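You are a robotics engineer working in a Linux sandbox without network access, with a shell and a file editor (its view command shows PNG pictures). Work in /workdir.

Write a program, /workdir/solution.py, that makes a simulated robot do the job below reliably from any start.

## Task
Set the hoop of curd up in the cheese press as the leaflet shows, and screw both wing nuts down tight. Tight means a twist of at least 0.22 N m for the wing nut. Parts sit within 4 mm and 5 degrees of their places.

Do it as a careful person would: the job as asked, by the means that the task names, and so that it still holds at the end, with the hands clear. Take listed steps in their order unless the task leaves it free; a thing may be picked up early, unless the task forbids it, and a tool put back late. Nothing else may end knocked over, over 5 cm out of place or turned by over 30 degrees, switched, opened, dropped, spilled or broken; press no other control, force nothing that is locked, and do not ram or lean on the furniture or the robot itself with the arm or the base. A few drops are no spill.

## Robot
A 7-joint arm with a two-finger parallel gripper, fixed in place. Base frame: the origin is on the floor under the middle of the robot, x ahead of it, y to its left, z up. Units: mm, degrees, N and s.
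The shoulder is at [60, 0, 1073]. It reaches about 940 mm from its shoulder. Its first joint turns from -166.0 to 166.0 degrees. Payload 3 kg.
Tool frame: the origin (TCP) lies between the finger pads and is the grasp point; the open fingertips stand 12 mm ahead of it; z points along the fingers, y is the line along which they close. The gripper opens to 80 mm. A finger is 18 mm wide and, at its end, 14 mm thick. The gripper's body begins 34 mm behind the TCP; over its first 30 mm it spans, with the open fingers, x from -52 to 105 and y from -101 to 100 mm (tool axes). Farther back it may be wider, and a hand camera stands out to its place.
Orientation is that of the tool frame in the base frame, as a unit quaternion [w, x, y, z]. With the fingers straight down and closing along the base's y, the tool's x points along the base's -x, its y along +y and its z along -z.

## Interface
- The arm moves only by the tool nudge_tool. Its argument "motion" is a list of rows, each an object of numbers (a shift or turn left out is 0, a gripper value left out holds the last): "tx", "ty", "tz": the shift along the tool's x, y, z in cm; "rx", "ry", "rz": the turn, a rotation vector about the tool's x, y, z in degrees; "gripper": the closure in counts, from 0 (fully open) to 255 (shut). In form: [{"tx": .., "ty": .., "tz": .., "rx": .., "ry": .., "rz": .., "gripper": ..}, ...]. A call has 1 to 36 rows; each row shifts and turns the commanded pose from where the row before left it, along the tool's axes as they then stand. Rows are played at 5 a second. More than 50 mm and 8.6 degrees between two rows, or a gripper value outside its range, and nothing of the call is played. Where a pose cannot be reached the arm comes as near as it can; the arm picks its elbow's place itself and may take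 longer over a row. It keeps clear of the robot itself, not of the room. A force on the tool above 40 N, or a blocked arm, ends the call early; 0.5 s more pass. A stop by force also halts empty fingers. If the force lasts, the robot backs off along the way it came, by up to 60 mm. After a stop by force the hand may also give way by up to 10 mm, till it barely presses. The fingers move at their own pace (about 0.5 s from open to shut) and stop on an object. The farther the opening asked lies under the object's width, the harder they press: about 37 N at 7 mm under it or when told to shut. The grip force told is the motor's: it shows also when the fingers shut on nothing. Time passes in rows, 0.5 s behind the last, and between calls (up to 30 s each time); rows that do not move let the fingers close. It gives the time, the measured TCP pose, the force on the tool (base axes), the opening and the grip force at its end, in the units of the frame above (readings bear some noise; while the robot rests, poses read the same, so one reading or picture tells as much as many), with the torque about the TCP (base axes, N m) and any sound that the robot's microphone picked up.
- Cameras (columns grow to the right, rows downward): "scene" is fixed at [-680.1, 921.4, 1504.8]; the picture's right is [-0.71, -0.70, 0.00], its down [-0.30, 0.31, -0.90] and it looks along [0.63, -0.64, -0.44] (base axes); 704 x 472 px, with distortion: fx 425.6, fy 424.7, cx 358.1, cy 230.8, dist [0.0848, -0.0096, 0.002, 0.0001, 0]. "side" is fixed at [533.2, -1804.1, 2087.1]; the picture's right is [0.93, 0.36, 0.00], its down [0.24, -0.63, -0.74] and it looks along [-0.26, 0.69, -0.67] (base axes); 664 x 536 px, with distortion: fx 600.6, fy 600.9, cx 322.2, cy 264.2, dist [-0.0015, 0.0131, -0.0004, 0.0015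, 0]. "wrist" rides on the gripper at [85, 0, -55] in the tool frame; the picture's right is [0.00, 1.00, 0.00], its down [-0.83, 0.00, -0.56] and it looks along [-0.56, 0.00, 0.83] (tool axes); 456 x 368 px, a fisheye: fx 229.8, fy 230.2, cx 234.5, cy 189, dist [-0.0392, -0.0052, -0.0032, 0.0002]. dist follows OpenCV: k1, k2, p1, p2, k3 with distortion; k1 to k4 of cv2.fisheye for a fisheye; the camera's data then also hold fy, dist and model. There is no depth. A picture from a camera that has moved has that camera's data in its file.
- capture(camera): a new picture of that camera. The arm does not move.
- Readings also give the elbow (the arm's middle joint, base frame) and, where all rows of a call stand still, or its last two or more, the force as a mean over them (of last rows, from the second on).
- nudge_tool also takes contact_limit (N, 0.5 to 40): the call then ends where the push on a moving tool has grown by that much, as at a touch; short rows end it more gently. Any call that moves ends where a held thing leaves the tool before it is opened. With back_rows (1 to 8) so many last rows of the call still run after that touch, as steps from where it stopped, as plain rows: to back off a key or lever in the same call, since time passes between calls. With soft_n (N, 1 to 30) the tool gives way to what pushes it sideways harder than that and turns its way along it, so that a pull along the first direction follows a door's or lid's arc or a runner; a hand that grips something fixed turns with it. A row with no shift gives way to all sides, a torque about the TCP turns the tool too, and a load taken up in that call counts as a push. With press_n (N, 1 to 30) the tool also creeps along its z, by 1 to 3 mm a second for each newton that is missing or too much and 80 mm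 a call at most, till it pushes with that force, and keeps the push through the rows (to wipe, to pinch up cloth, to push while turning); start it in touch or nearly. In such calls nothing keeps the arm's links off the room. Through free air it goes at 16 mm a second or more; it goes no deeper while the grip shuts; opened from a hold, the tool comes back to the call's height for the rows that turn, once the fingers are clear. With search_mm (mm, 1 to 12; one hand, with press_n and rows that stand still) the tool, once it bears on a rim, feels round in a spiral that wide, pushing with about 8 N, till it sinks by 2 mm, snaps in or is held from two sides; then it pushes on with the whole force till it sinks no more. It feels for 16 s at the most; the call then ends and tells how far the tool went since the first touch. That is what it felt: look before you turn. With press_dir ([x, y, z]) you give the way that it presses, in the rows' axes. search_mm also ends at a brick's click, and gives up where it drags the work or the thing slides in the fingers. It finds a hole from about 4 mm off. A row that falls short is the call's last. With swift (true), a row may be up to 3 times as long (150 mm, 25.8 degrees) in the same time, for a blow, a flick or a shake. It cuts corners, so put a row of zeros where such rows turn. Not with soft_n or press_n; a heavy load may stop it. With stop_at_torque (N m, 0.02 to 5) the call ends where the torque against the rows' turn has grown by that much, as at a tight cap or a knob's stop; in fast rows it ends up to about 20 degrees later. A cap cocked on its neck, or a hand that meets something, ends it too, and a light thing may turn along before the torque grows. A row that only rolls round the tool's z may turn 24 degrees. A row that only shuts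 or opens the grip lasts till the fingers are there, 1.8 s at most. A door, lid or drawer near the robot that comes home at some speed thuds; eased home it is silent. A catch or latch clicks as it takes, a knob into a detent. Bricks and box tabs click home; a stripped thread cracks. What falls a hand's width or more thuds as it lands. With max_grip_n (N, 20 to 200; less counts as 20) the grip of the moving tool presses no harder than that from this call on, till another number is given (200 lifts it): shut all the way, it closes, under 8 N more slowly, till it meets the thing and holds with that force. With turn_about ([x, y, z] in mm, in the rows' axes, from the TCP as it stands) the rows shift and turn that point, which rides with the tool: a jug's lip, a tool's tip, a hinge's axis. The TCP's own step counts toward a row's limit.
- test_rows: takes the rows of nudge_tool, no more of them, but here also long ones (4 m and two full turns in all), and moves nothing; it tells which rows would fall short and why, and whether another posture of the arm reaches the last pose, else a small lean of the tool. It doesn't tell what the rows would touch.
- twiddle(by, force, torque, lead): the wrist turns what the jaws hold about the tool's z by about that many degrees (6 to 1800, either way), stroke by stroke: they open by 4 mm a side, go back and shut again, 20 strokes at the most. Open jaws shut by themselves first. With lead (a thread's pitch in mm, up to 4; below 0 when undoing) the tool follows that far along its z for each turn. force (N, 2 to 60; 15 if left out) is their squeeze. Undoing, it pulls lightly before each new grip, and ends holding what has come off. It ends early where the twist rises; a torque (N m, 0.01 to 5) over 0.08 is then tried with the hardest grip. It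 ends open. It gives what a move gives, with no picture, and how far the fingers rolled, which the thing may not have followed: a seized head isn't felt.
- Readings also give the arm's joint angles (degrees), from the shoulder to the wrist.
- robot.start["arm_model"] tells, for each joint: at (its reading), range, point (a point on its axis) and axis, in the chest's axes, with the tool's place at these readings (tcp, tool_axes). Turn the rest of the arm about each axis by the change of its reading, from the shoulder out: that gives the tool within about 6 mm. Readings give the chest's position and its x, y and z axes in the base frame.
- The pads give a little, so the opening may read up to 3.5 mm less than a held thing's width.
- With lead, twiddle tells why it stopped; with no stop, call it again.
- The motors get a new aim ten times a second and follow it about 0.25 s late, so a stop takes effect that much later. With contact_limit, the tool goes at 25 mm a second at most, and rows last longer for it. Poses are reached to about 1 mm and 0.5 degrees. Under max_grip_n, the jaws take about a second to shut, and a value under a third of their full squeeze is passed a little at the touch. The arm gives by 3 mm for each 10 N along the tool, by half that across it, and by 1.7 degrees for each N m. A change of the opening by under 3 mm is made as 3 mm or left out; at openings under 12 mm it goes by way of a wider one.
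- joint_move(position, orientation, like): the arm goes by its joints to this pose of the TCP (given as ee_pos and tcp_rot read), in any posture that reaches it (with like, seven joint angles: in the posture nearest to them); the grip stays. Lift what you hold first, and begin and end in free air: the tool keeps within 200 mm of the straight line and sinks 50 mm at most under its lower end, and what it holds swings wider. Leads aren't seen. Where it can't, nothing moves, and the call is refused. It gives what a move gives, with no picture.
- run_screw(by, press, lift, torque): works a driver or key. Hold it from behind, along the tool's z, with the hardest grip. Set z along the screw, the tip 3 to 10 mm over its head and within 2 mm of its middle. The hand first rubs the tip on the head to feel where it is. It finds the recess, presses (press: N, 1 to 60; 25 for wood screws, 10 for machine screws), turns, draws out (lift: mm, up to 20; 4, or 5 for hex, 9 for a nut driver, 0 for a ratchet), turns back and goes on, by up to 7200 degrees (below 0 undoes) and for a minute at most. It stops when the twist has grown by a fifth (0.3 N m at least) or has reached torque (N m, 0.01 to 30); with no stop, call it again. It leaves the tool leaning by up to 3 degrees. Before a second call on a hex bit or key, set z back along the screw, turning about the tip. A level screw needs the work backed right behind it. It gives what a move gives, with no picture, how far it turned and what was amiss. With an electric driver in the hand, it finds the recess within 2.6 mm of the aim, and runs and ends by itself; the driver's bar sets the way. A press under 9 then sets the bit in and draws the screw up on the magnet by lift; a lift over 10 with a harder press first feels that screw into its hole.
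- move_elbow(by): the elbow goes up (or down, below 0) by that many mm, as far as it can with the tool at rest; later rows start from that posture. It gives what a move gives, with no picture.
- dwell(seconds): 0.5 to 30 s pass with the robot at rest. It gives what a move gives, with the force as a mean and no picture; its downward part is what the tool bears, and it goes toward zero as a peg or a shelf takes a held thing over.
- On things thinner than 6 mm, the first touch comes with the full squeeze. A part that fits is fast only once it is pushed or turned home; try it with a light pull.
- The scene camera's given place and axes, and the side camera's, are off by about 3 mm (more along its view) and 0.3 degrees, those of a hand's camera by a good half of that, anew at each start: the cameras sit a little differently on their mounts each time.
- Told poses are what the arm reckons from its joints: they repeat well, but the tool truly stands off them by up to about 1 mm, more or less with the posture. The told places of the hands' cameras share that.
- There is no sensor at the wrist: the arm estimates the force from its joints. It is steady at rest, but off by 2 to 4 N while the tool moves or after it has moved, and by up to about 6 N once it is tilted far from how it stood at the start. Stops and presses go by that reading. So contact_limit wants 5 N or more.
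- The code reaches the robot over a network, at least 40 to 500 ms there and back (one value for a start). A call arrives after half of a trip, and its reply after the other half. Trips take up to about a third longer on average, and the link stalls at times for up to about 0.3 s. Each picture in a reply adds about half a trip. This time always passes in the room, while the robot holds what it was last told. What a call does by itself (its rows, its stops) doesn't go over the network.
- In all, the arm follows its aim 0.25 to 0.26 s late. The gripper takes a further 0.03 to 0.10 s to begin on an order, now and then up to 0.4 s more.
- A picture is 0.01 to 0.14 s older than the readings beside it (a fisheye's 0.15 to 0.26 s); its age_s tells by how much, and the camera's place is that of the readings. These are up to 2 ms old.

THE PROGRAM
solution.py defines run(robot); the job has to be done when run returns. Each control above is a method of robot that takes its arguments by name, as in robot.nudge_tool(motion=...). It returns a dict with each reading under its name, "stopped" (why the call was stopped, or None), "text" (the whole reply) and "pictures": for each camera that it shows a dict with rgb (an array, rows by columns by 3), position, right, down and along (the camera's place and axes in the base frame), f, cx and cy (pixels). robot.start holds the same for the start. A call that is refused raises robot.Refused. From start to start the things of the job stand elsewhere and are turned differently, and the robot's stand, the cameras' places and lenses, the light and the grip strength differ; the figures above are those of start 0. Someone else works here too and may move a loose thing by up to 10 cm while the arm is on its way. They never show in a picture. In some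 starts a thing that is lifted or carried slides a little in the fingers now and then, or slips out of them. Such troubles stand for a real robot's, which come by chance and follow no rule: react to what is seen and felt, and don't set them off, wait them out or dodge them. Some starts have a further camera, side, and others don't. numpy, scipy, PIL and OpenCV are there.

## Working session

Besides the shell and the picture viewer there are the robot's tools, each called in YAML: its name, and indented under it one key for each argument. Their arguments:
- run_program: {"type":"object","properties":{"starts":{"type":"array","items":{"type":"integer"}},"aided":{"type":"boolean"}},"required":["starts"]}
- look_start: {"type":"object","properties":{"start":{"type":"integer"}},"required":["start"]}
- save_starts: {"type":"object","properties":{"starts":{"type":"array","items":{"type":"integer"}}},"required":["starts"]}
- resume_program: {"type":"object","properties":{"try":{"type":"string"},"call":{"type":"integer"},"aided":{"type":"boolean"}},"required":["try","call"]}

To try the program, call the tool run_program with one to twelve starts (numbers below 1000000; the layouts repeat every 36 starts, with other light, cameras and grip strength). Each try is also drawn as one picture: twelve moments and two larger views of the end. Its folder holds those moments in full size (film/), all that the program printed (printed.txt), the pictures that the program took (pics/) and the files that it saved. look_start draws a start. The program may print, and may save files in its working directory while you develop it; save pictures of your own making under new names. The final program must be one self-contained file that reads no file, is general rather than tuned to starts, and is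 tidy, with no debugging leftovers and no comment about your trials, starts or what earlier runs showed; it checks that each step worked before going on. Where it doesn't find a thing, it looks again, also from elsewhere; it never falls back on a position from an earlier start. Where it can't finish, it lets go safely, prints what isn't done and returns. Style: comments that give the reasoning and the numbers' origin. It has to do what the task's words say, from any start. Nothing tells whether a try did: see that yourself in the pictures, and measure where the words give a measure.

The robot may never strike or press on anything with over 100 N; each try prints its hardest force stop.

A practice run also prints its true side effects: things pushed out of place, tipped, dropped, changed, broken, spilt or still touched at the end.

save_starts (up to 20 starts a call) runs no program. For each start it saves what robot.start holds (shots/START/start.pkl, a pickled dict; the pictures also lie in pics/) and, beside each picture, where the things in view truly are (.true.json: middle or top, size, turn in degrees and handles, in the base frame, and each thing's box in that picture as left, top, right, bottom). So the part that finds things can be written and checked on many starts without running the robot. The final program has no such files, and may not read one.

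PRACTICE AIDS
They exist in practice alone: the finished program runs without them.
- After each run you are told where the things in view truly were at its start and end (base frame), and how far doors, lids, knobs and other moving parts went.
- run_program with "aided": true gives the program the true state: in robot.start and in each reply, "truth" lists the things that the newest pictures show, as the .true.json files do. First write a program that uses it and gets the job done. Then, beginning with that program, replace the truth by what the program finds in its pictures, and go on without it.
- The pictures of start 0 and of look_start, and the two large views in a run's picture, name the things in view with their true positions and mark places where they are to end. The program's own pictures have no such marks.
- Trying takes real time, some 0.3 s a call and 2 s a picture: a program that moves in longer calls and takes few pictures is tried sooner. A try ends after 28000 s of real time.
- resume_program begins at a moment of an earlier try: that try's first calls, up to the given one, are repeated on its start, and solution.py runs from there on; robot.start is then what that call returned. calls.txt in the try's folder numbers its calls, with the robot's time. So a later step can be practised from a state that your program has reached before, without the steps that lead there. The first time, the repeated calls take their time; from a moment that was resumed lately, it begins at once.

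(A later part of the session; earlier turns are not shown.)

```bash
cd /workdir && cp solution_046.py solution.py && cmp solution.py runs/046_start259/solution.py && echo "tested file restored"
```

```text
tested file restored
```

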